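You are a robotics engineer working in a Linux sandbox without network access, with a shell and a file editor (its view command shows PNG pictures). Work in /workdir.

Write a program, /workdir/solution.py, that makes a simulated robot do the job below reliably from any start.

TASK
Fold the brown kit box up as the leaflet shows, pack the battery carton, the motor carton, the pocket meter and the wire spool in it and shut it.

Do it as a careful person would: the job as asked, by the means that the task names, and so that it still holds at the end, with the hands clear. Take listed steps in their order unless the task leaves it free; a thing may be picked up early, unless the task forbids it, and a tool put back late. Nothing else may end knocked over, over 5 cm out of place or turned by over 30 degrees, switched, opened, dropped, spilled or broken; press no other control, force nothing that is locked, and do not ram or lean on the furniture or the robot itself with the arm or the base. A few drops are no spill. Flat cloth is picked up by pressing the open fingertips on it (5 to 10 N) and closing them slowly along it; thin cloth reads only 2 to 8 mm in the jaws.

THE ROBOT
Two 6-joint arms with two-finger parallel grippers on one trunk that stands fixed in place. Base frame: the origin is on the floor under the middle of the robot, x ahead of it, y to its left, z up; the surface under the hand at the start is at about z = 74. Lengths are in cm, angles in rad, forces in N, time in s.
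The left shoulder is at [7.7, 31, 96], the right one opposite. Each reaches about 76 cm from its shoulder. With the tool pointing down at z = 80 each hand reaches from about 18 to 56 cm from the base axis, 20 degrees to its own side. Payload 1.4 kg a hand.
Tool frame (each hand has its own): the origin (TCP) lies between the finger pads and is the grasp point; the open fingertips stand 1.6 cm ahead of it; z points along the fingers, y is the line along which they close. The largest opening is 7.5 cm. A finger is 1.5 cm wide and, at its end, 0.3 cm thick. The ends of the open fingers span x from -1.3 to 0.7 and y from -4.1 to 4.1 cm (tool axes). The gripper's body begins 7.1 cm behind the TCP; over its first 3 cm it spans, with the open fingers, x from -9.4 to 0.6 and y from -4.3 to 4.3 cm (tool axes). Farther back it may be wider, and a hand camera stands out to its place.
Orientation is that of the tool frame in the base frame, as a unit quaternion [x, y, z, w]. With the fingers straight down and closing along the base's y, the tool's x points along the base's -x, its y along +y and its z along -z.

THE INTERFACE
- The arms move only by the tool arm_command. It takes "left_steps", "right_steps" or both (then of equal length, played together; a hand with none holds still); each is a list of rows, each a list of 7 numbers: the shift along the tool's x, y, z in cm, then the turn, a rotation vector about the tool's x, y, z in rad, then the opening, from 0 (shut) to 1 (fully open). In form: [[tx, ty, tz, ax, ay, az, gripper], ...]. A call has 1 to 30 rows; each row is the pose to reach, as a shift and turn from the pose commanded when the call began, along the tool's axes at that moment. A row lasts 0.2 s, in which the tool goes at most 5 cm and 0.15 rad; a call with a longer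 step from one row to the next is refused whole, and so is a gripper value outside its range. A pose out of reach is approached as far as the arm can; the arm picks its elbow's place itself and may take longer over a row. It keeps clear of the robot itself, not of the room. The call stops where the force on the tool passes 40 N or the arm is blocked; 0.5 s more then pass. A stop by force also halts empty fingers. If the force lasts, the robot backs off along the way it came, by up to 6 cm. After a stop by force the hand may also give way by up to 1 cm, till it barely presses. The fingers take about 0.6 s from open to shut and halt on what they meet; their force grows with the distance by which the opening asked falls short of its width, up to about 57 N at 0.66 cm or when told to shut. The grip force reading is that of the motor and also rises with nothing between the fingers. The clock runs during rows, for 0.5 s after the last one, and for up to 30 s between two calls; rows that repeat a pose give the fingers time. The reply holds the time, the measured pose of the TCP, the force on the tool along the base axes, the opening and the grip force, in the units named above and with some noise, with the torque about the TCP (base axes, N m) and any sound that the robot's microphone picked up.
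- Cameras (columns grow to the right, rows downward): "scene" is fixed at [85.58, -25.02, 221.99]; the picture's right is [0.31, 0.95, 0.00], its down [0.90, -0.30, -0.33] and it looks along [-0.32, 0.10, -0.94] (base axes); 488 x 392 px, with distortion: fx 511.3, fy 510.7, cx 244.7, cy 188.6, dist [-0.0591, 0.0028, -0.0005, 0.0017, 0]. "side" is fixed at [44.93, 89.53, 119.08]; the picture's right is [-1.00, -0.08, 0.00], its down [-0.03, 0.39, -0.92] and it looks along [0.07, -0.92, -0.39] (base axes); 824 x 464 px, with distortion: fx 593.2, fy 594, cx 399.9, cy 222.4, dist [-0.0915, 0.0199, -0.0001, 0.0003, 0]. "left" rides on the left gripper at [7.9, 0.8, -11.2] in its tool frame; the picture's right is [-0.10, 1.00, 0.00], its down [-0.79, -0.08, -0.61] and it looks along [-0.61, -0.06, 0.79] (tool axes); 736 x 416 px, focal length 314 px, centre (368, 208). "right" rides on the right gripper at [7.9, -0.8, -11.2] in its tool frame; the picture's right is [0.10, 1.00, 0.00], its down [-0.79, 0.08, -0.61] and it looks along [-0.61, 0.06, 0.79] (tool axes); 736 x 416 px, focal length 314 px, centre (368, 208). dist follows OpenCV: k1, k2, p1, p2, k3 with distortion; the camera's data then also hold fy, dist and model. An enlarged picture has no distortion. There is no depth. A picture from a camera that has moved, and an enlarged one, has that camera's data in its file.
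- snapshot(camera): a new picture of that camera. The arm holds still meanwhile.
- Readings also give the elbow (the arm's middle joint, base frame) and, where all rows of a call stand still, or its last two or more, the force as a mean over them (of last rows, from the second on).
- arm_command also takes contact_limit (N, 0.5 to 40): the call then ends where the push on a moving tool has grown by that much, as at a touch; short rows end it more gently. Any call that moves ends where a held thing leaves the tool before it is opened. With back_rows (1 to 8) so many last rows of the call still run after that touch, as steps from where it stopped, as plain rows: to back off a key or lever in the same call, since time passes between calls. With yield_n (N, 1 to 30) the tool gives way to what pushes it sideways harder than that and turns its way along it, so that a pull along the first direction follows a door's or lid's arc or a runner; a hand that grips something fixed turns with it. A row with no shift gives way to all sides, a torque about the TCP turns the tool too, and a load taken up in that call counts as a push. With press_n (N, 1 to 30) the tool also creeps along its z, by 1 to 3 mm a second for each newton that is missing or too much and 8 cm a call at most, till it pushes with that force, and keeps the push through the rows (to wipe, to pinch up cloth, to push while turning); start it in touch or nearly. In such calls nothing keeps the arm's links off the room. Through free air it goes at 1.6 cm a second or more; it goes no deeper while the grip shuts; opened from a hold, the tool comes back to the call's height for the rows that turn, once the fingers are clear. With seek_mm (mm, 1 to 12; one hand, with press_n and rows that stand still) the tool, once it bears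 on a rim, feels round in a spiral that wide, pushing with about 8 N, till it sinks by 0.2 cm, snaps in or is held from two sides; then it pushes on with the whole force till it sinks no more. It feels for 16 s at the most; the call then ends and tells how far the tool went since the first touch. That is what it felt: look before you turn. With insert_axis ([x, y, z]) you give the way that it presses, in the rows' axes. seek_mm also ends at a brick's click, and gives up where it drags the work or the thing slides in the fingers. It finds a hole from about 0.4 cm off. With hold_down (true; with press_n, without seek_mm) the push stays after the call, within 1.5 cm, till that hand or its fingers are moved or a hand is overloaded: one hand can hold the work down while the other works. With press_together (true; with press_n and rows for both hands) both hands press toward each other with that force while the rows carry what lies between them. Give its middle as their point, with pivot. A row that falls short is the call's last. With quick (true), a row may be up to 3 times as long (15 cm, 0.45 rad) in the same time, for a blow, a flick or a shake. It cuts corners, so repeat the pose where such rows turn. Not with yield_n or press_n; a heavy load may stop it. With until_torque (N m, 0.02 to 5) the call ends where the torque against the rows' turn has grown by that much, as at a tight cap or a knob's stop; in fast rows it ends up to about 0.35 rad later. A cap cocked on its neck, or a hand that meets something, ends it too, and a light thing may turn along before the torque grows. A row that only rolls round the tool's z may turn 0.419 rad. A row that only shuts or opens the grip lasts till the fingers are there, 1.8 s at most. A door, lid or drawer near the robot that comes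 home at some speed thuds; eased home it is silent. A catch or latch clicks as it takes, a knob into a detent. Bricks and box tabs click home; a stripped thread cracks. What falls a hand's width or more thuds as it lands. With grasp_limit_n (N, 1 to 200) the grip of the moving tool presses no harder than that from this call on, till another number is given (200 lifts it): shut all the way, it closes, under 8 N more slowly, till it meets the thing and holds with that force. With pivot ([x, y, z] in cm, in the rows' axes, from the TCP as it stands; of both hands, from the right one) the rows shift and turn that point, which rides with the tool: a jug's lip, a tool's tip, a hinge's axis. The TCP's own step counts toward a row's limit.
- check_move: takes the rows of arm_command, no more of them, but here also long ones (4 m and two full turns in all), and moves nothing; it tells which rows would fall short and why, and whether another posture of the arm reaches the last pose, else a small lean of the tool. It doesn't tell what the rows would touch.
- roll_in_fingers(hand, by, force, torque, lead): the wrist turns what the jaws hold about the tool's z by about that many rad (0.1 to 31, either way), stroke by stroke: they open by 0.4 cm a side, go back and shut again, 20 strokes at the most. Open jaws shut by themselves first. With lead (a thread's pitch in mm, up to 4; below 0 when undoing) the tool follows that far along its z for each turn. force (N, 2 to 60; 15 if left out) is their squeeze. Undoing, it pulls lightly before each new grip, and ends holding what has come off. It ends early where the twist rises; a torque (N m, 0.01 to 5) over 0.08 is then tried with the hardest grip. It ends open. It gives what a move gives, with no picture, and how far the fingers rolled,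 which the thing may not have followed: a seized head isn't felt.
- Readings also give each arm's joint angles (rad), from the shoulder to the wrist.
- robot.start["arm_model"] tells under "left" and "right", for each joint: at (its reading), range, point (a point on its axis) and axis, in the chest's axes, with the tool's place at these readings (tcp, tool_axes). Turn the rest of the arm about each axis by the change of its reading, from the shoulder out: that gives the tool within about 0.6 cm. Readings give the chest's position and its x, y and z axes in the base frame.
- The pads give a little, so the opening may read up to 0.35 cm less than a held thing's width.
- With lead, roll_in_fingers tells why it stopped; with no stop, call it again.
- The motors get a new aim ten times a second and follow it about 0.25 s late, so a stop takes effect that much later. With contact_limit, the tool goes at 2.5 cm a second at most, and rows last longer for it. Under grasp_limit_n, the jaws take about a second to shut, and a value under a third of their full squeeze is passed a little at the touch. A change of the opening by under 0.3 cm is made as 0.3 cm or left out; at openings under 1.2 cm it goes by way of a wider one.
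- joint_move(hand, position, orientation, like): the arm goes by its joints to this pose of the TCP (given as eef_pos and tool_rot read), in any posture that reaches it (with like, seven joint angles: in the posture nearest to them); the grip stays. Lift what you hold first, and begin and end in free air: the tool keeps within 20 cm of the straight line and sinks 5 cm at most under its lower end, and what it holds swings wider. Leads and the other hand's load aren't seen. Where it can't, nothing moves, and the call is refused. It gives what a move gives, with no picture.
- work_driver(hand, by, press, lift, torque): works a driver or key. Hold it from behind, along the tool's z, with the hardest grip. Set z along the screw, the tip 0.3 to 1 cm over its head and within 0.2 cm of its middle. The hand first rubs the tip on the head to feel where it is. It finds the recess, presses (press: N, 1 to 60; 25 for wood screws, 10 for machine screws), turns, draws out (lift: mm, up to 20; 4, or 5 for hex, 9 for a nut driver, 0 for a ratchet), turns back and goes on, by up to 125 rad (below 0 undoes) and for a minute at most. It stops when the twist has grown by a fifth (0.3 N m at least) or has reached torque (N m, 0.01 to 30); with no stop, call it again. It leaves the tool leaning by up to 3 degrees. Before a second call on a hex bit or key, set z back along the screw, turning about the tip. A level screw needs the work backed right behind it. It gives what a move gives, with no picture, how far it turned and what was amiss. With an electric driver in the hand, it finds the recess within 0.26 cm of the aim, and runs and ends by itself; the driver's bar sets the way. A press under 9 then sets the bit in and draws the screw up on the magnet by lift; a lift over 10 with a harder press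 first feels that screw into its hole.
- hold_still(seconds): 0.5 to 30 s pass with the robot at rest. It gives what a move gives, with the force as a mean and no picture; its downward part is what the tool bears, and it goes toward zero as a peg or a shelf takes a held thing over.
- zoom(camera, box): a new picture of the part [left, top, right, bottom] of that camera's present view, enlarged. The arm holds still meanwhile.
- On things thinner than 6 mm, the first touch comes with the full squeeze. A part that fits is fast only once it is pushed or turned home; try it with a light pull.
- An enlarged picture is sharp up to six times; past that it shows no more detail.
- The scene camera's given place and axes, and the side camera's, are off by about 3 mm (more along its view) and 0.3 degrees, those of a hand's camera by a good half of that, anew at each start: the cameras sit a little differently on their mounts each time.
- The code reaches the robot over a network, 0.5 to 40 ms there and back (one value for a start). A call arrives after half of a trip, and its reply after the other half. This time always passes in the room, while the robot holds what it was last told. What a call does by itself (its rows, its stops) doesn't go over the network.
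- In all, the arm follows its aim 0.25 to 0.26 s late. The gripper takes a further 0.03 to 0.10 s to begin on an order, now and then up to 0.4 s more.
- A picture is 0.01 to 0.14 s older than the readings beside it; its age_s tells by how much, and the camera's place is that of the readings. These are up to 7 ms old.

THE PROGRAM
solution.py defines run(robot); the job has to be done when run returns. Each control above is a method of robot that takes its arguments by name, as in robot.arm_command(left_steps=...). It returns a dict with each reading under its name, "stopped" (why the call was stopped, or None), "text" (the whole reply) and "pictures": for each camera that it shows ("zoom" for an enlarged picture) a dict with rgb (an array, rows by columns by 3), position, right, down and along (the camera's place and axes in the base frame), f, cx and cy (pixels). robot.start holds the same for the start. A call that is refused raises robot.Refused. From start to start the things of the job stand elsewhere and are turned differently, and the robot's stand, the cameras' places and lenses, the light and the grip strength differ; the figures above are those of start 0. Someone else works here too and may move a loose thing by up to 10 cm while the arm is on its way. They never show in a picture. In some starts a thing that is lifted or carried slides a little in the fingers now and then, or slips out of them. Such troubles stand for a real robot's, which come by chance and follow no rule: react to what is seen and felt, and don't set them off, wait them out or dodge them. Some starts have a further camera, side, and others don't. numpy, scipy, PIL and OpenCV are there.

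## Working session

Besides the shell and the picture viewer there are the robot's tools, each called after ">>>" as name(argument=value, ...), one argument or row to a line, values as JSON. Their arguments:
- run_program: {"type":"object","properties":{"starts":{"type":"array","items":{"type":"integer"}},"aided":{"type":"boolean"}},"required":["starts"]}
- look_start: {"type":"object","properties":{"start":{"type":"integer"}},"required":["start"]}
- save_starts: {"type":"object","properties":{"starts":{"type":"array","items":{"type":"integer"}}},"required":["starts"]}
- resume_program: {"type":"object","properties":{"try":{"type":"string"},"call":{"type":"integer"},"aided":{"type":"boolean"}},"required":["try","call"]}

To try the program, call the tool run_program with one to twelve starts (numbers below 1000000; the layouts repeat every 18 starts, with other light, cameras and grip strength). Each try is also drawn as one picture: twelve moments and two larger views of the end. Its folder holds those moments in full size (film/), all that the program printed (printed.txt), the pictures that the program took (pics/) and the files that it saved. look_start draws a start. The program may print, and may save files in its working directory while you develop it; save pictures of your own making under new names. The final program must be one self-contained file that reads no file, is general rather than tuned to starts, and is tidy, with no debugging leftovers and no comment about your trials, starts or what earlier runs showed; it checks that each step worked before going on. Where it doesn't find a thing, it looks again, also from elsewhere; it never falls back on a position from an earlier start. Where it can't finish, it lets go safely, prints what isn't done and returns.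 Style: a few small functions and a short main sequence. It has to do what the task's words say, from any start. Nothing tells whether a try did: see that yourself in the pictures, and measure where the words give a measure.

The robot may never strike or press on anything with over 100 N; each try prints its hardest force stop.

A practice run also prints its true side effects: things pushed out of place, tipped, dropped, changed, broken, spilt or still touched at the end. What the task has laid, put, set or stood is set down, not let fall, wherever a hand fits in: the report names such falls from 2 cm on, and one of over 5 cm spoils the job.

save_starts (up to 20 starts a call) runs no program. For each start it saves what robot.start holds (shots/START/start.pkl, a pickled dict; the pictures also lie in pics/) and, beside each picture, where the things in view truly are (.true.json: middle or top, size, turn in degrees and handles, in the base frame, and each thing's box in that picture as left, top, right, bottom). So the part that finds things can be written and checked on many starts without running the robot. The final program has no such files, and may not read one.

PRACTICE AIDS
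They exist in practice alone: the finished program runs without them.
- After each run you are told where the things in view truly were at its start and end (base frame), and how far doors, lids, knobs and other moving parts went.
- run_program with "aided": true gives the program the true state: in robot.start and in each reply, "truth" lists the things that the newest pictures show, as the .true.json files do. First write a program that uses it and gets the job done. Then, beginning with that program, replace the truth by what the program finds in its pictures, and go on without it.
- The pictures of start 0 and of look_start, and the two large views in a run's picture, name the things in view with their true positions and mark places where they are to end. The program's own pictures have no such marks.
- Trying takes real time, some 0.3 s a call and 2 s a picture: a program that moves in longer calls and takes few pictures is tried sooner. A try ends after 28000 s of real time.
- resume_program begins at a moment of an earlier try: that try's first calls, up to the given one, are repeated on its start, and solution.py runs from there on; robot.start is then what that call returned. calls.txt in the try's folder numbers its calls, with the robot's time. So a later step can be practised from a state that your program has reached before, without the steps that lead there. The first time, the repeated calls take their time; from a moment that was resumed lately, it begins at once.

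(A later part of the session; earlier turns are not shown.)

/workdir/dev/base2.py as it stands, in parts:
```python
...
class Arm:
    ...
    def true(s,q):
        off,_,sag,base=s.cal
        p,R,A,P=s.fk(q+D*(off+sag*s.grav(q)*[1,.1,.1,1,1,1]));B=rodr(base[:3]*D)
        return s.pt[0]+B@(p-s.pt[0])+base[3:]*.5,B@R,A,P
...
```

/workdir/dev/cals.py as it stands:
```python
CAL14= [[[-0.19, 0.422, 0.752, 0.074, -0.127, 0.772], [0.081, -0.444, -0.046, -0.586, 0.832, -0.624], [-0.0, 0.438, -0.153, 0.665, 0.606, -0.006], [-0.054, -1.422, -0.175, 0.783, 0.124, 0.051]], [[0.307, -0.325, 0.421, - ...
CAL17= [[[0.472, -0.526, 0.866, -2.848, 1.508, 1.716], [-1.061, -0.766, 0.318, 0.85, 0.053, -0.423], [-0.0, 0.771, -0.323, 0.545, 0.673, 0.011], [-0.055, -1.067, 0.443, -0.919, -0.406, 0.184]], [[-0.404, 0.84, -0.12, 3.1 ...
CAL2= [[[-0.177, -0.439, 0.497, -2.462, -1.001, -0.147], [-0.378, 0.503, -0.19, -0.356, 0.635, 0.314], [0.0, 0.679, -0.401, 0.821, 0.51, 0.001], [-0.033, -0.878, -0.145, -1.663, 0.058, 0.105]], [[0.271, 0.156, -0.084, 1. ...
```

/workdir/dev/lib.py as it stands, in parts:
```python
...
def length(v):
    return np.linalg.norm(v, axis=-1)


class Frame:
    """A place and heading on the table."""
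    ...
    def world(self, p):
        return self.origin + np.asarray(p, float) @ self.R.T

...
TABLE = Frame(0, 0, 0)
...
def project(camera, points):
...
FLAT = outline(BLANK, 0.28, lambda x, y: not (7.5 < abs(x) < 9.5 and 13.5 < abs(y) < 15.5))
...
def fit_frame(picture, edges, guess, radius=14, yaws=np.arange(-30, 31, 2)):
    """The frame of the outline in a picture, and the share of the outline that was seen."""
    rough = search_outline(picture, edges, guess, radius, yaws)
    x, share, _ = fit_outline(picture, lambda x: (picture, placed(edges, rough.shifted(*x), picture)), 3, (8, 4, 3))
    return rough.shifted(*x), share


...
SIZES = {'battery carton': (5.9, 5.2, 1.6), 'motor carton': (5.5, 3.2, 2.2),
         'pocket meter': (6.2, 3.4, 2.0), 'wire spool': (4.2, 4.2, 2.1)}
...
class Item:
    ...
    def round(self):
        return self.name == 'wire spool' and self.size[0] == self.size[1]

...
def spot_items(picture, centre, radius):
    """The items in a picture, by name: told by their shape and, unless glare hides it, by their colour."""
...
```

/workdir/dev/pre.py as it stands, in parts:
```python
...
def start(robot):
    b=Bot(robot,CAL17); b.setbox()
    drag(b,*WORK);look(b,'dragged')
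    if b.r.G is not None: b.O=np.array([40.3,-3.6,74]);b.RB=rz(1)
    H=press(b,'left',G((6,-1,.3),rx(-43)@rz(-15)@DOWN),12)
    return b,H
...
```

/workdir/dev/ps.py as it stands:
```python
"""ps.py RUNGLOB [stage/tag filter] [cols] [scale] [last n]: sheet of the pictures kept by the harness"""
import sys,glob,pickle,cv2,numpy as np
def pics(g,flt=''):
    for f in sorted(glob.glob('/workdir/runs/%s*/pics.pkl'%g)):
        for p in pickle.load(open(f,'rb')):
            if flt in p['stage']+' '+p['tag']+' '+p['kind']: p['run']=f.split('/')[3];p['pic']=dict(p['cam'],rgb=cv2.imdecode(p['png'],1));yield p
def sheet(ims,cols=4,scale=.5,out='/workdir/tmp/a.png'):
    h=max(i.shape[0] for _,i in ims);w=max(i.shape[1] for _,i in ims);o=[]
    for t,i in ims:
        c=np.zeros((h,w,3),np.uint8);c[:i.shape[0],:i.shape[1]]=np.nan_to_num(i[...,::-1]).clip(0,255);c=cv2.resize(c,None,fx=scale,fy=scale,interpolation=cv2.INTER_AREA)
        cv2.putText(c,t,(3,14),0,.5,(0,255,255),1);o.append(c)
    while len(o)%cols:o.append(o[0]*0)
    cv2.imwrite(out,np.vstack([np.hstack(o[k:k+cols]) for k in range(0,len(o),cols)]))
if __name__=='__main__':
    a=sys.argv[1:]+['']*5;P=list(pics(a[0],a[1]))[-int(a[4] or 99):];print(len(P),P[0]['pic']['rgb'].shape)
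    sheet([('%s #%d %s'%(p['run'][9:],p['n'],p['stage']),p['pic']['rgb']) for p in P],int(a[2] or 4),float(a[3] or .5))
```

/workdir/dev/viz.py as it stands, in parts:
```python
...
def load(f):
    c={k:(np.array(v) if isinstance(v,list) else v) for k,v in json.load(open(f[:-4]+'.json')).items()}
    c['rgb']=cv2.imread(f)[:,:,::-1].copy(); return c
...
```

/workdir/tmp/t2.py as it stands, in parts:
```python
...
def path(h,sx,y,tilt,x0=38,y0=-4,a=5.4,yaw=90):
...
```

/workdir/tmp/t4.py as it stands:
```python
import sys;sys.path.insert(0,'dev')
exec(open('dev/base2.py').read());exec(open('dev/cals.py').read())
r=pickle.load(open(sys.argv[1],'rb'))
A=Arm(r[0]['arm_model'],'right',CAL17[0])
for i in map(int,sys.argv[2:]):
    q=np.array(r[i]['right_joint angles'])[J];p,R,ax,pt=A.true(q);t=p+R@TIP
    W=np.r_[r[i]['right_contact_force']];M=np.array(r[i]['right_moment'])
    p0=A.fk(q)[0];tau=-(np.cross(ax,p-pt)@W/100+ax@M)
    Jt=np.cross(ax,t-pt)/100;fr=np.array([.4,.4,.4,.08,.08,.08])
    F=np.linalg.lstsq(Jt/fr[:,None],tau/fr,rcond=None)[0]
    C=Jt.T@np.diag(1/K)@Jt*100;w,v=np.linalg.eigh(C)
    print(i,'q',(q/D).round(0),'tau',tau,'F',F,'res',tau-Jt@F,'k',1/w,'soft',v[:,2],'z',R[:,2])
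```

```bash
cd /workdir; ./V 089_start11 "." 175 400 | sed -n '/== fold_near_side/,$p' | grep -v "raise_side\|pinch_side\|wait *$" | awk '/=/ || /B[-0-9]/' | cut -c1-165 | tail -95; ./V 089_start3 "." 170 9
```

```text
#268 fold_near_si:1050 RBE=-28 RFE=-28 RS=90 |r g2.99 -9.1,-3.6,6.4 e-0.2,-0.1,-0.2 F0,1,-3
== fold_ears call 269 t=452
#277 fold_ear:1066 LS=88 B0.3,0.0,0.1 y-1 t0 |l g0.20 8.9,4.7,0.7 e0.2,0.2,0.4 F5,-3,12
#278 fold_ear:1068  B0.3,0.0,0.1 y-1 t0 |r g0.00 12.5,-11.4,6.7 e-0.2,0.1,0.2 F-3,-1,-0
#279 fold_ear:1068  B0.3,0.0,0.1 y-1 t0 |r g0.00 12.7,-11.3,2.8 e0.1,0.1,0.4 F0,0,2
#280 fold_ear:1069 LBE=161 B0.3,0.0,0.1 y-1 t0 |r g0.00 7.2,-5.3,2.9 e1.2,0.3,0.5 F5,-1,-2
#281 fold_ear:1070 wait  B0.3,0.0,0.0 y-1 t0
#282 fold_ear:1071 LBE=92 B0.3,0.0,0.0 y-1 t0 |r g0.00 5.1,-11.5,6.6 e-0.3,0.0,-0.3 F6,1,-2
#283 fold_ear:1072 LS=71 B-0.2,-0.1,0.1 y0 t0 |l g4.55 9.0,4.7,6.0 e-0.2,0.2,-0.3 F-2,0,-1
#284 look:921  B-0.2,-0.1,0.1 y0 t0 |l g4.55 44.7,-4.0,8.6 e-0.2,0.1,-0.4 F-5,3,-2
#285 look:921  B-0.2,-0.1,0.1 y0 t0 |l g4.55 25.3,51.1,20.0 e0.3,0.1,0.0 F1,0,1
#286 look:921  B-0.2,-0.1,0.1 y0 t0 |r g0.00 41.0,-19.8,8.8 e-0.2,0.1,-0.2 F0,-1,-2
#287 look:921  B-0.2,-0.1,0.1 y0 t0 |r g0.00 25.1,-51.9,20.0 e0.1,0.1,0.0 F1,0,-1
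#291 fold_ear:1066 RS=87 B-0.3,-0.2,0.0 y0 t0 |l g0.20 -8.9,4.5,0.8 e-0.2,0.0,0.5 F-1,0,11
#292 fold_ear:1068  B-0.3,-0.2,0.1 y0 t0 |r g0.00 -12.7,-11.5,6.6 e0.0,-0.1,0.1 F1,-2,-0
#293 fold_ear:1068  B-0.3,-0.2,0.1 y0 t0 |r g0.00 -12.6,-11.4,2.4 e0.0,0.1,0.0 F2,-2,1
#294 fold_ear:1069 RBE=159 B-0.3,-0.2,0.1 y0 t0 |r g0.00 -7.2,-5.4,2.3 e-1.1,0.1,-0.1 F4,-1,-1
#295 fold_ear:1070 wait  B-0.3,-0.2,0.1 y0 t0
#296 fold_ear:1071 RBE=91 B-0.3,-0.2,0.1 y0 t0 |r g0.00 -5.5,-11.4,6.8 e-0.1,0.1,-0.1 F0,1,-1
#297 fold_ear:1072  B0.1,-0.4,0.0 y0 t0 |l g4.47 -9.1,4.7,6.2 e0.1,0.2,-0.1 F0,0,-3
#298 look:921  B0.1,-0.4,0.0 y0 t0 |l g4.47 26.4,-4.3,9.0 e0.2,0.2,0.0 F-3,3,-1
#299 look:921  B0.1,-0.4,0.0 y0 t0 |l g4.47 24.8,50.7,19.9 e-0.2,-0.3,-0.1 F-1,-2,-2
#300 look:921  B0.1,-0.4,0.0 y0 t0 |r g0.00 30.4,-20.1,8.9 e0.0,0.1,-0.1 F0,1,-1
#301 look:921  B0.1,-0.4,0.0 y0 t0 |r g0.00 25.4,-51.8,20.0 e0.4,0.2,0.0 F-1,1,-0
#305 fold_ear:1066 LS=87 B0.2,0.2,0.1 y0 t0 |r g0.20 8.9,-4.6,0.6 e0.2,-0.1,0.3 F2,0,12
#306 fold_ear:1068  B0.2,0.2,0.0 y0 t0 |l g0.00 12.7,11.4,6.7 e0.0,0.0,0.2 F-2,1,0
#307 fold_ear:1068  B0.2,0.2,0.0 y0 t0 |l g0.00 12.9,11.4,2.7 e0.2,0.0,0.3 F7,-4,-2
#308 fold_ear:1069 LFE=150 B0.2,0.2,0.0 y0 t0 |l g0.00 6.5,5.8,3.1 e1.1,-0.4,0.7 F-3,4,0
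#309 fold_ear:1070 wait  B0.2,0.2,0.0 y0 t0
#310 fold_ear:1071 LFE=85 B0.2,0.2,0.0 y0 t0 |l g0.00 5.1,11.5,6.6 e-0.2,0.0,-0.3 F-1,0,-2
#311 fold_ear:1072 LS=71 B-0.3,0.2,0.1 y0 t0 |r g4.49 8.8,-4.4,5.9 e-0.4,0.1,-0.4 F1,0,-2
#312 look:921  B-0.3,0.2,0.1 y0 t0 |l g0.00 40.7,2.5,8.6 e-0.2,-0.1,-0.4 F5,-3,-2
#313 look:921  B-0.3,0.2,0.1 y0 t0 |l g0.00 24.8,50.9,19.8 e-0.2,-0.1,-0.2 F1,1,-0
#314 look:921  B-0.3,0.2,0.1 y0 t0 |r g4.49 44.8,-13.0,8.6 e-0.2,0.0,-0.4 F0,0,-2
#315 look:921  B-0.3,0.2,0.1 y0 t0 |r g4.49 25.1,-52.1,19.9 e0.1,-0.1,-0.1 F1,-1,0
#319 fold_ear:1066  B-0.2,0.1,0.0 y0 t0 |r g0.20 -9.0,-4.5,0.6 e-0.3,0.0,0.3 F-3,-1,17
#320 fold_ear:1068  B-0.2,0.1,0.0 y0 t0 |l g0.00 -12.4,11.4,6.5 e0.2,-0.1,0.0 F0,0,1
#321 fold_ear:1068  B-0.2,0.1,0.0 y0 t0 |l g0.00 -12.4,11.3,2.5 e0.2,-0.2,0.1 F-1,0,4
#322 fold_ear:1069 RFE=148 B-0.2,0.1,0.0 y0 t0 |l g0.00 -6.1,5.7,2.8 e-0.7,-0.5,0.4 F2,1,1
#323 fold_ear:1070 wait  B-0.2,0.1,0.0 y0 t0
#324 fold_ear:1071 RFE=84 B-0.2,0.1,0.0 y0 t0 |l g0.00 -5.4,11.5,6.6 e0.0,0.0,-0.3 F0,-1,-2
#325 fold_ear:1072  B0.6,0.3,0.0 y0 t0 |r g4.44 -9.3,-4.4,6.4 e-0.1,0.1,0.1 F0,-1,-3
== fold_front call 325 t=584
#326 look:921  B0.6,0.3,0.0 y0 t0 |l g0.00 29.9,2.6,8.8 e0.0,-0.1,-0.2 F1,0,-2
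#327 look:921  B0.6,0.3,0.0 y0 t0 |l g0.00 25.0,51.2,20.0 e0.0,0.2,0.0 F0,-1,-2
#328 look:921  B0.6,0.3,0.0 y0 t0 |r g4.44 26.0,-13.0,8.9 e-0.2,0.1,-0.1 F-4,-2,-2
#329 look:921  B0.6,0.3,0.0 y0 t0 |r g4.44 25.0,-51.8,20.0 e0.0,0.2,0.0 F-1,1,-2
#336 get_under_fr:1110 RS=80 B-0.2,-0.1,1.5 y0 t7 |r g0.23 -8.9,1.9,4.8 e-0.2,-0.1,-0.3 F1,0,-2
#337 get_under_fr:1111  B-0.2,-0.1,1.5 y0 t7 |l g0.00 1.0,18.2,0.2 e0.0,0.6,-0.1 F-1,1,0
#338 get_under_fr:1112 FW=4 RS=85 B-0.2,-0.2,0.4 y0 t2 |r g0.23 -9.0,1.9,2.9 e-0.3,-0.1,-0.1 F-1,0,4
#339 get_under_fr:1113  B-0.2,-0.2,0.2 y0 t1 |r g3.04 -8.9,2.0,3.0 e-0.1,0.0,0.0 F0,-1,1
#340 hold_far_sid:1122  B-0.2,-0.5,0.2 y0 t1 |r g3.04 -8.8,2.0,7.6 e-0.1,-0.1,-0.4 F-2,0,-3
#341 hold_far_sid:1122  B-0.2,-0.5,0.2 y0 t1 |r g7.51 3.6,-0.1,8.3 e-0.1,-0.1,0.3 F-2,-2,1
#342 hold_far_sid:1122  B-0.2,-0.5,0.2 y0 t1 |r g7.51 3.8,0.1,1.7 e0.1,0.1,0.4 F-3,-1,3
#343 hold_far_sid:1123  B-0.3,-0.5,0.0 y0 t0 |r g7.48 3.4,-0.3,0.1 e-0.3,-0.3,-0.2 F-2,-2,18
#344 hold_far_sid:1124 LS=88 B-0.2,-0.6,0.0 y0 t0 |r g5.13 3.6,-0.3,0.2 e-0.1,-0.3,-0.1 F2,-2,17
#345 roll_front_o:1150 FW=32 IW=7 WT=8 B-0.2,-0.6,0.0 y0 t0 |l g0.84 1.0,16.2,4.8 e0.0,-0.6,0.8 F1,1,-2 |r g5.13 3.6,-0.2,0.2 e-0.1,-0.2,-0.1 F1,-3,17
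#346 roll_front_o:1150 FW=58 B-0.2,-0.5,0.0 y0 t0 |l g3.45 1.0,14.4,5.5 e0.0,-0.5,0.8 F4,2,-5 |r g5.16 3.6,-0.2,0.2 e-0.1,-0.2,-0.1 F0,-3,17
#347 roll_front_o:1150 FW=86 LFE=89 RFE=89 B-0.2,-0.5,0.0 y0 t0 |l g4.35 0.9,10.5,5.4 e-0.1,-0.6,0.5 F-5,4,5 |r g5.16 3.6,-0.3,0.2 e-0.1,-0.3,-0.1 F0,-3,17
#348 roll_front_o:1150 FW=91 IW=13 WT=19 B-0.2,-0.5,0.0 y0 t0 |l g4.70 1.0,8.8,4.3 e0.0,-0.5,0.0 F-1,2,1 |r g5.16 3.6,-0.2,0.2 e-0.1,-0.2,-0.1 F0,-4,17
#349 roll_front_o:1150 RFE=93 WT=45 B-0.2,-0.5,0.0 y0 t0 |l g4.70 0.9,8.6,3.9 e-0.1,-0.7,-0.4 F-1,2,4 |r g5.13 3.6,-0.2,0.2 e-0.1,-0.2,-0.1 F-1,-4,18
#350 roll_front_o:1150 RFE=95 WT=69 B-0.2,-0.5,0.0 y0 t0 |l g4.41 1.0,9.0,3.6 e0.0,-0.4,-0.7 F-6,2,6 |r g5.13 3.6,-0.2,0.2 e-0.1,-0.2,-0.1 F2,-1,18
#351 roll_front_o:1150 LS=90 RFE=91 RS=90 WT=97 B-0.2,-0.5,0.0 y0 t0 |l g4.12 0.9,9.4,3.4 e-0.1,0.1,-0.9 F0,-1,4 |r g5.13 3.6,-0.2,0.2 e-0.1,-0.2,-0.1 F1,-1,18
#352 roll_front_o:1150 IW=23 B-0.2,-0.5,0.0 y0 t0 |l g3.83 0.9,9.3,3.4 e-0.1,0.0,-0.3 F1,0,6 |r g5.13 3.6,-0.2,0.2 e-0.1,-0.2,-0.1 F1,-1,16
#353 roll_front_o:1150 IW=32 B-0.2,-0.5,0.0 y0 t0 |l g3.33 0.9,9.0,2.8 e-0.1,-0.3,0.2 F0,-1,6 |r g5.13 3.6,-0.2,0.2 e-0.1,-0.2,-0.1 F-1,-1,17
#354 roll_front_o:1150 FW=88 IW=49 B-0.2,-0.5,0.0 y0 t0 |l g3.57 1.0,9.0,0.2 e0.0,-0.4,-1.8 F2,-2,4 |r g5.13 3.7,-0.2,0.2 e0.0,-0.2,-0.1 F-1,-2,17
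#355 roll_front_o:1150  B-0.2,-0.5,0.0 y0 t0 |l g3.86 0.9,9.2,0.1 e-0.1,-0.2,-0.2 F-2,3,16 |r g5.13 3.7,-0.2,0.2 e0.0,-0.2,-0.1 F0,-3,16
#356 roll_front_o:1150 IW=68 WT=93 B-0.2,-0.5,0.0 y0 t0 |l g2.44 1.0,8.6,0.3 e0.0,-0.8,-0.1 F6,-5,0 |r g5.13 3.6,-0.2,0.2 e-0.1,-0.2,-0.1 F1,-3,16
#357 roll_front_o:1152 IW=108 WT=72 B-0.2,-0.5,0.0 y0 t0 |l g0.84 1.0,8.7,0.4 e0.0,-0.7,-0.1 F4,-3,-2
#358 roll_front_o:1153  B-0.2,-0.5,0.0 y0 t0 |l g0.90 1.0,8.6,0.4 e0.0,-0.8,-0.1 F4,-2,1
#359 roll_front_o:1154 IW=103 WT=76 B-0.2,-0.5,0.0 y0 t0 |l g3.71 0.8,8.7,0.8 e-0.2,0.2,-0.2 F0,-1,-1
#360 roll_front_o:1155  B-0.2,-0.5,0.0 y0 t0 |l g3.71 0.9,13.5,7.9 e-0.1,0.0,-0.1 F7,-5,-1 |r g5.83 3.9,0.0,0.6 e0.2,0.0,0.3 F1,-1,2
== lock_front call 360 t=644
#361 look:921  B-0.2,-0.5,0.0 y0 t0 |l g3.71 36.7,5.2,8.6 e-0.3,0.1,-0.4 F0,0,-1
#362 look:921  B-0.2,-0.5,0.0 y0 t0 |l g3.71 25.3,50.7,20.2 e0.3,-0.3,0.2 F-3,-1,-0
#363 look:921  B-0.2,-0.5,0.0 y0 t0 |r g5.83 42.1,-8.2,8.7 e-0.2,0.0,-0.3 F-5,-2,-1
#364 look:921  B-0.2,-0.5,0.0 y0 t0 |r g5.83 25.1,-51.8,20.0 e0.1,0.2,0.0 F0,1,-1
#368 lock_front:1166 IW=98 WT=81 |l g0.00 -0.3,8.7,5.0 e-0.3,0.1,-0.1 F1,-1,10
#369 lock_front:1166 IW=90 WT=90 |l g0.00 -0.3,8.7,4.8 e-0.3,0.1,-0.3 F2,-1,17
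== raise_lid call 371 t=664
#380 raise_lid:1229  b~4 B-0.1,0.1,3.4 y0 t2 |l g0.84 -0.1,9.1,3.9 e-0.1,0.3,-0.5 F1,-2,-2
#381 raise_lid:1230  b~4 B-0.1,0.1,3.4 y0 t2 |r g0.00 -0.1,-33.2,0.2 e-0.1,-0.2,-0.2 F0,-2,0
#382 raise_lid:1231 FW=90 L=3 b~3 B0.1,0.4,0.0 y0 t0 |l g0.84 -0.1,9.6,0.6 e-0.1,0.8,-0.3 F-1,0,9
#383 push_lid:1217 L=23 LF=3 b~14 B0.0,0.5,0.0 y0 t0 |r g0.00 -2.4,-28.6,12.4 e0.3,-0.3,0.4 F1,-6,-1 |l g0.87 -0.2,9.7,0.5 e-0.2,0.9,-0.4 F1,-1,13
#384 push_lid:1217 L=54 WT=92 b~6 B0.0,0.5,0.0 y0 t0 |r g0.00 -3.0,-22.4,15.2 e0.0,0.2,0.8 F1,-5,2 |l g0.87 -0.2,9.6,0.6 e-0.2,0.8,-0.3 F1,-1,14
#385 push_lid:1217 L=57 b~14 B0.0,0.6,0.0 y0 t0 |r g0.00 -3.0,-17.4,12.4 e0.0,0.3,0.6 F1,-1,0 |l g0.87 -0.1,9.6,0.6 e-0.1,0.8,-0.3 F1,-1,12
#386 push_lid:1217 BW=12 L=81 b~11 B0.0,0.6,0.0 y0 t0 |r g0.00 -3.1,-12.9,11.2 e-0.1,0.5,0.8 F2,-4,0 |l g0.87 -0.2,9.5,0.5 e-0.2,0.7,-0.4 F0,1,11
#387 push_lid:1217 L=103 b~10 B0.0,0.6,0.0 y0 t0 |r g0.00 -3.1,-9.4,10.1 e-0.1,0.6,0.4 F5,-5,-2 |l g0.87 -0.2,9.5,0.5 e-0.2,0.7,-0.4 F-1,2,13
#388 push_lid:1217 L=128 b~10 B0.0,0.6,0.0 y0 t0 |r g0.00 -3.1,-5.8,7.7 e-0.1,0.0,-0.4 F1,-1,-1 |l g0.87 -0.2,9.5,0.6 e-0.2,0.7,-0.3 F3,-2,13
#389 raise_lid:1237 wait  b~10 B0.0,0.6,0.0 y0 t0
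#390 raise_lid:1238 L=66 B0.0,0.6,0.0 y0 t0 |r g0.00 -3.0,-27.6,20.5 e0.0,0.2,-0.1 F-2,5,-2 |l g0.87 -0.1,9.7,0.6 e-0.1,0.9,-0.3 F-1,2,10
== fold_wings call 390 t=701
#391 carry_tray:1208  B-0.1,0.2,0.2 y0 t0 |l g0.84 -0.1,9.1,1.0 e-0.1,0.3,-0.3 F2,-2,-2
== FAIL fold_wings Trouble('a wing is not in the jaws')  [('fold_wings', 1276), ('fold_wing', 1264)]
== END BW=10 FW=90 IW=90 LBE=90 LFE=90 LLWg=1 LS=89 L=66 LF=1 RBE=90 RFE=90 RLWg=0 RS=90 WT=91
--- 089_start3
#134 find_items:760  |l g4.45 25.2,51.1,20.1 e0.2,0.1,0.1 F1,2,0
#136 move_item:827  |l g7.49 55.9,24.8,8.4 e0.6,-0.1,0.8 F-17,3,1
#138 move_item:827  |l g7.49 56.5,24.7,7.8 e1.3,-0.2,0.3 F2,0,-1
#139 move_item:827  |l g7.49 61.7,22.7,7.6 e0.0,0.0,0.0 F-15,4,-0
#141 move_item:827  |l g7.49 61.9,22.9,7.6 e0.1,-0.1,0.1 F-10,3,-0
#142 !!  row 12 (left hand): the force on the tool passed its limit at 40 N (the readings are from after the stop)
#142 move_item:827  |l g7.49 58.0,24.6,6.6 e0.0,0.0,0.0 F11,-3,0
== FAIL clear_table Trouble('stopped in row 12 (left hand): the force on the tool passed its limit at 40 N (the readings are from after the stop)
== END BW=0 FW=0 IW=0 LBE=0 LFE=0 LLWg=0 LS=0 L=0 LF=0 RBE=0 RFE=0 RLWg=0 RS=0 WT=-0
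```

```bash
cd /workdir; python3 dev/ps.py 089_start10 clear_table 4 .45 8
```

```text
8 (392, 488, 3)
```

View /workdir/tmp/a.png

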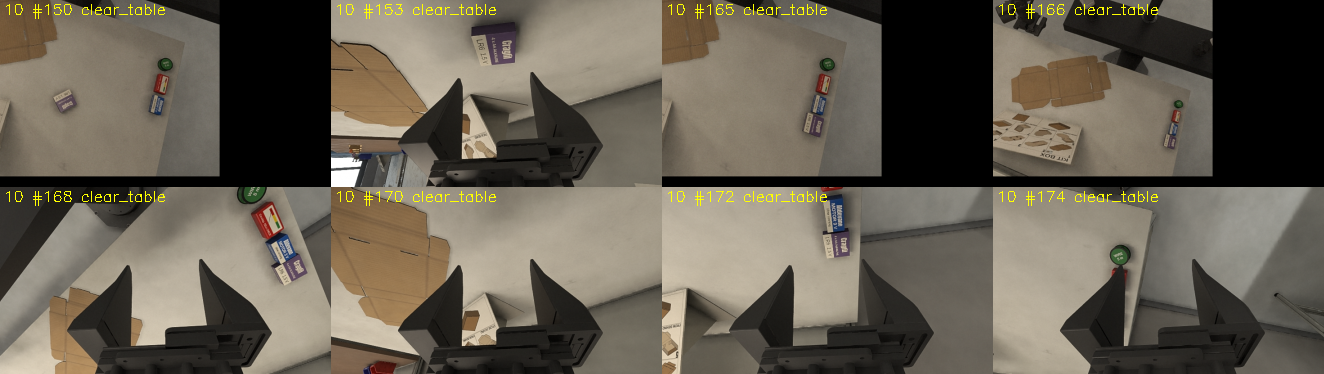

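```bash
cd /workdir; python3 dev/ps.py 089_start3 clear_table 3 .55 3; cat dev/t4.py; ./V 089_start3 "." 120 22 | head -16
```

```text
3 (392, 488, 3)
import sys,pickle,json,time;sys.path.insert(0,'/workdir/dev')
from lib import *
import ps
def ev(tag,pic,c,r,T,off=np.zeros(3)):
    t=time.time();F=spot_items(pic,c,r);o=tag
    for n in SIZES:
        if n in F:
            i=F[n];d=i.frame.origin-T[n]['centre']-off if n in T else np.ones(3)*99
            o+=' |%s %s s%.2f c%.2f'%(n[:3],'FALSE' if length(d[:2])>2.5 else '%.1f,%.1f y%.0f'%(*d[:2],0 if i.round() else (i.frame.yaw-T[n]['yaw']+90)%180-90),*i.dbg[:2])+('!' if i.size!=SIZES[n] else '')
        else: o+=' |-'
    print(o,'%.1fs'%(time.time()-t))
if __name__=='__main__':
  if len(sys.argv)>1:
    for p in ps.pics(sys.argv[1],sys.argv[2]):
        c=p['pic'];ray=c['along']+c['right']*(244-c['cx'])/c['f']+c['down']*(196-c['cy'])/c['f'];ev(p['run'][9:]+' #%d'%p['n'],c,c['position']+ray*(74-c['position'][2])/ray[2],30,p['truth'])
  else:
    for s in range(18):
        st=pickle.load(open(f'/workdir/shots/{s}/start.pkl','rb'));T={}
        for k in st['pictures']: T.update({t['name']:t for t in json.load(open(f'/workdir/shots/{s}/pics/000_{k}.true.json'))['things']})
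        f,_=fit_frame(st['pictures']['scene'],FLAT,Frame(42,-10,0),32,np.arange(-60,61,2))
        ev(str(s),st['pictures']['scene'],TABLE.world((46,18,0)),30,T,f.origin-T['brown kit box']['centre'])
--- 089_start3
#119 carry:872  |l g6.38 47.7,29.8,4.7 e-0.3,-0.2,-0.4 F0,-1,-1
#120 find_items:760  |l g6.38 47.6,29.9,8.7 e-0.3,-0.1,-0.3 F-3,0,-1
#121 find_items:760  |l g6.38 25.1,50.9,20.0 e0.1,-0.1,0.0 F2,1,0
#123 move_item:827  |l g7.26 42.9,9.0,7.8 e-0.1,0.1,0.1 F-3,0,-0
#125 grasp:844  |l g5.66 43.0,9.2,4.0 e0.1,0.0,0.1 F-2,1,0
#126 grasp:846  |l g5.66 43.0,9.0,1.4 e0.2,-0.2,0.2 F0,0,1
#127 grasp:849  |l g3.15 43.1,8.9,1.4 e0.2,-0.2,0.2 F0,0,1
#128 grasp:851  moto@42.6,9.0,3.5 y-164 t1 |l g3.15 42.6,9.2,3.8 e-0.3,0.1,-0.4 F-1,0,-2
#129 carry:867  moto@41.1,29.5,3.6 y180 t1 |l g3.15 41.0,29.9,4.0 e0.0,-0.1,-0.2 F7,-1,-2
#130 carry:869  moto@41.1,29.5,1.1 y180 t0 |l g3.15 41.1,29.9,1.3 e0.1,-0.1,0.2 F0,-1,5
#131 carry:871  |l g4.45 41.0,29.9,1.0 e0.0,-0.1,-0.1 F0,0,1
#132 carry:872  |l g4.45 40.9,29.9,4.9 e-0.1,-0.1,-0.2 F0,0,-3
#133 find_items:760  |l g4.45 40.9,30.0,8.8 e0.0,0.0,-0.2 F-3,0,-2
#134 find_items:760  |l g4.45 25.2,51.1,20.1 e0.2,0.1,0.1 F1,2,0
#136 move_item:827  |l g7.49 55.9,24.8,8.4 e0.6,-0.1,0.8 F-17,3,1
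```

View /workdir/tmp/a.png

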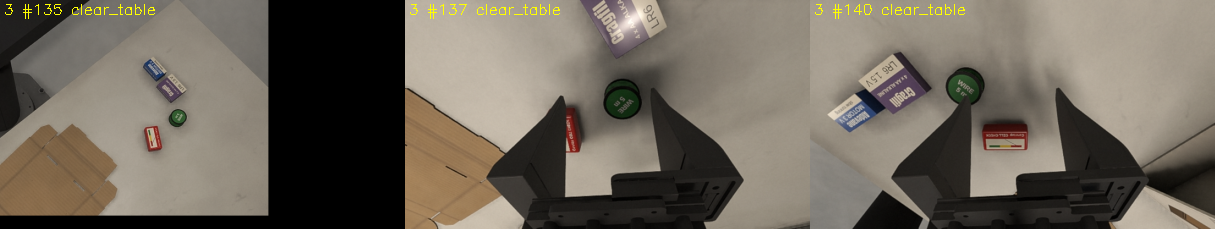

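```bash
cd /workdir; cat > dev/t4.py <<'E'
"""t4.py RUN[,RUN] filter: item detection on kept pictures; no args: the 18 start pictures"""
import sys,pickle,json,time;sys.path.insert(0,'/workdir/dev')
from lib import *
import ps
def ev(tag,pic,c,r,T,off=np.zeros(3),only=None):
    t=time.time();F=spot_items(pic,c,r);o=tag;bad=0
    for n in SIZES:
        if only and n!=only: continue
        if n in F and n in T:
            i=F[n];d=(i.frame.origin-T[n]['centre']-off)[:2];y=0 if i.round() else (i.frame.yaw-T[n]['yaw']+90)%180-90
            o+=' |%s %.1f,%.1f y%.0f'%(n[:3],*d,y)+('!' if i.size!=SIZES[n] else '');bad+=length(d)>.8 or abs(y)>8
        else: o+=' |-';bad+=1
    if bad or VERB: print(o,'%.1fs'%(time.time()-t))
    return bad
VERB=0
if __name__=='__main__':
  n=b=0
  if len(sys.argv)>1:
   VERB=len(sys.argv)>3
   for g in sys.argv[1].split(','):
    for p in ps.pics(g,sys.argv[2]):
        c=p['pic'];T=p['truth'];tag=p['run'][:3]+'/'+p['run'][9:]+' #%d %s'%(p['n'],p['kind'])
        if 'find_items' in p['tag'] and p['kind']=='scene': b+=ev(tag,c,TABLE.world((46,18,0)),28,T);n+=4
        elif 'move_item' in p['tag']:
            d=lambda n:length(project(c,np.array(T[n]['centre']))-(368,190));k=min(SIZES,key=d);b+=ev(tag,c,np.array([*T[k]['centre'][:2],74]),6,T,only=k);n+=1
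  else:
    for s in range(18):
        st=pickle.load(open(f'/workdir/shots/{s}/start.pkl','rb'));T={}
        for k in st['pictures']: T.update({t['name']:t for t in json.load(open(f'/workdir/shots/{s}/pics/000_{k}.true.json'))['things']})
        f,_=fit_frame(st['pictures']['scene'],FLAT,Frame(42,-10,0),32,np.arange(-60,61,2))
        b+=ev(str(s),st['pictures']['scene'],TABLE.world((46,18,0)),30,T,f.origin-T['brown kit box']['centre']);n+=4
  print(b,'bad of',n)
E
python3 dev/t4.py 089_start3 clear_table v; python3 dev/t4.py 082,083,089 clear_table
```

```text
089/3 #108 scene |bat 0.1,0.1 y-3 |mot 0.1,0.0 y1 |poc 0.1,0.1 y-2 |wir 0.1,-0.1 y0 0.4s
089/3 #110 left |bat 0.0,0.2 y1 0.1s
089/3 #122 scene |bat 0.3,0.2 y0 |mot 0.1,0.0 y1 |poc 0.1,0.1 y-2 |wir 0.1,0.1 y0 0.4s
089/3 #124 left |mot 0.0,0.2 y1 0.1s
089/3 #135 scene |bat 0.4,0.2 y0 |mot 0.2,0.2 y0 |poc 0.1,0.1 y-2 |wir 0.1,-0.1 y0 0.4s
089/3 #137 left |wir 6.9,-1.6 y0 0.2s
089/3 #140 left |poc 1.4,0.1 y-2 0.2s
2 bad of 16
083/3 #139 left |wir 6.9,-0.8 y-48! 0.2s
083/3 #142 left |poc 1.0,0.1 y-2 0.2s
083/3 #145 left |wir 1.1,0.1 y0 0.3s
083/3 #173 scene |bat 0.2,0.2 y0 |mot 0.2,0.1 y0 |- |wir 0.2,0.1 y0 0.4s
083/3 #174 scene |bat 0.2,0.1 y0 |mot 0.1,0.1 y0 |- |wir 0.3,0.1 y0 0.4s
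089/10 #165 scene |- |mot -0.2,0.1 y-0 |poc -0.3,0.2 y-0 |wir -0.2,0.0 y0 1.3s
089/10 #166 scene |- |mot -0.3,0.1 y-0 |poc -0.3,0.2 y-0 |wir -0.1,0.0 y0 1.2s
089/11 #164 scene |bat 0.1,0.1 y1 |mot 0.1,0.0 y-0 |- |wir -0.1,0.1 y0 0.4s
089/11 #165 scene |bat 0.1,0.2 y1 |mot 0.1,0.0 y-0 |poc 0.8,0.1 y-0 |wir 0.1,0.1 y0 0.5s
089/3 #137 left |wir 6.9,-1.6 y0 0.2s
089/3 #140 left |poc 1.4,0.1 y-2 0.2s
11 bad of 179
```

```bash
cd /workdir; cat > tmp/s.py <<'E'
import sys;sys.path.insert(0,'/workdir/dev')
import lib,ps
from lib import *
M=lib.match_items
def m(grid,*a):
    r=list(M(grid,*a));print(grid[64,64,:2].round(1),[(i.name[:3],round(float(s),2),i.frame.origin[:2].round(1).tolist()) for s,i in r if s>.2]);return r
lib.match_items=m
for g,n,c,r in(('089_start10',165,(46,18,74),28),('089_start11',164,(46,18,74),28),('089_start3',137,(55.1,24.9,74),6)):
    for p in ps.pics(g):
        if p['n']==n: print(g,{k[:3]:p['truth'][k]['centre'][:2].round(1).tolist() for k in SIZES});spot_items(p['pic'],np.array(c,float),r)
E
python3 tmp/s.py
```

```text
089_start10 {'bat': [54.4, 29.8], 'mot': [48.0, 29.9], 'poc': [41.0, 30.0], 'wir': [34.2, 29.7]}
[34.1 29.9] [('wir', 1.03, [34.0, 29.8])]
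[48.  30.8] [('mot', 0.77, [47.9, 30.0])]
[40.  29.5] [('mot', 0.35, [40.9, 30.1]), ('poc', 0.89, [40.8, 30.1])]
[38.8 46. ] []
[18. 39.] []
[20.5 42.8] []
[18.  25.4] []
[62.5 39.2] [('mot', 0.28, [62.8, 37.6])]
[58.9 44.1] [('mot', 0.23, [58.1, 44.5])]
[19.1  8.6] []
[18.  15.6] []
[34.9 35.9] [('mot', 0.22, [33.0, 36.6])]
089_start11 {'bat': [33.9, 30.1], 'mot': [54.7, 29.8], 'poc': [48.0, 29.8], 'wir': [40.9, 29.7]}
[54.5 29.4] [('mot', 0.81, [54.9, 29.9]), ('poc', 0.27, [54.5, 29.9])]
[41.1 29.8] [('wir', 1.02, [40.9, 29.8])]
[33.6 31. ] [('bat', 0.88, [34.0, 30.1])]
089_start3 {'bat': [47.9, 29.4], 'mot': [41.1, 29.5], 'poc': [55.2, 16.1], 'wir': [55.1, 24.9]}
[61.1 23.6] [('wir', 0.58, [62.0, 23.4])]
[54.7 27.8] []
```

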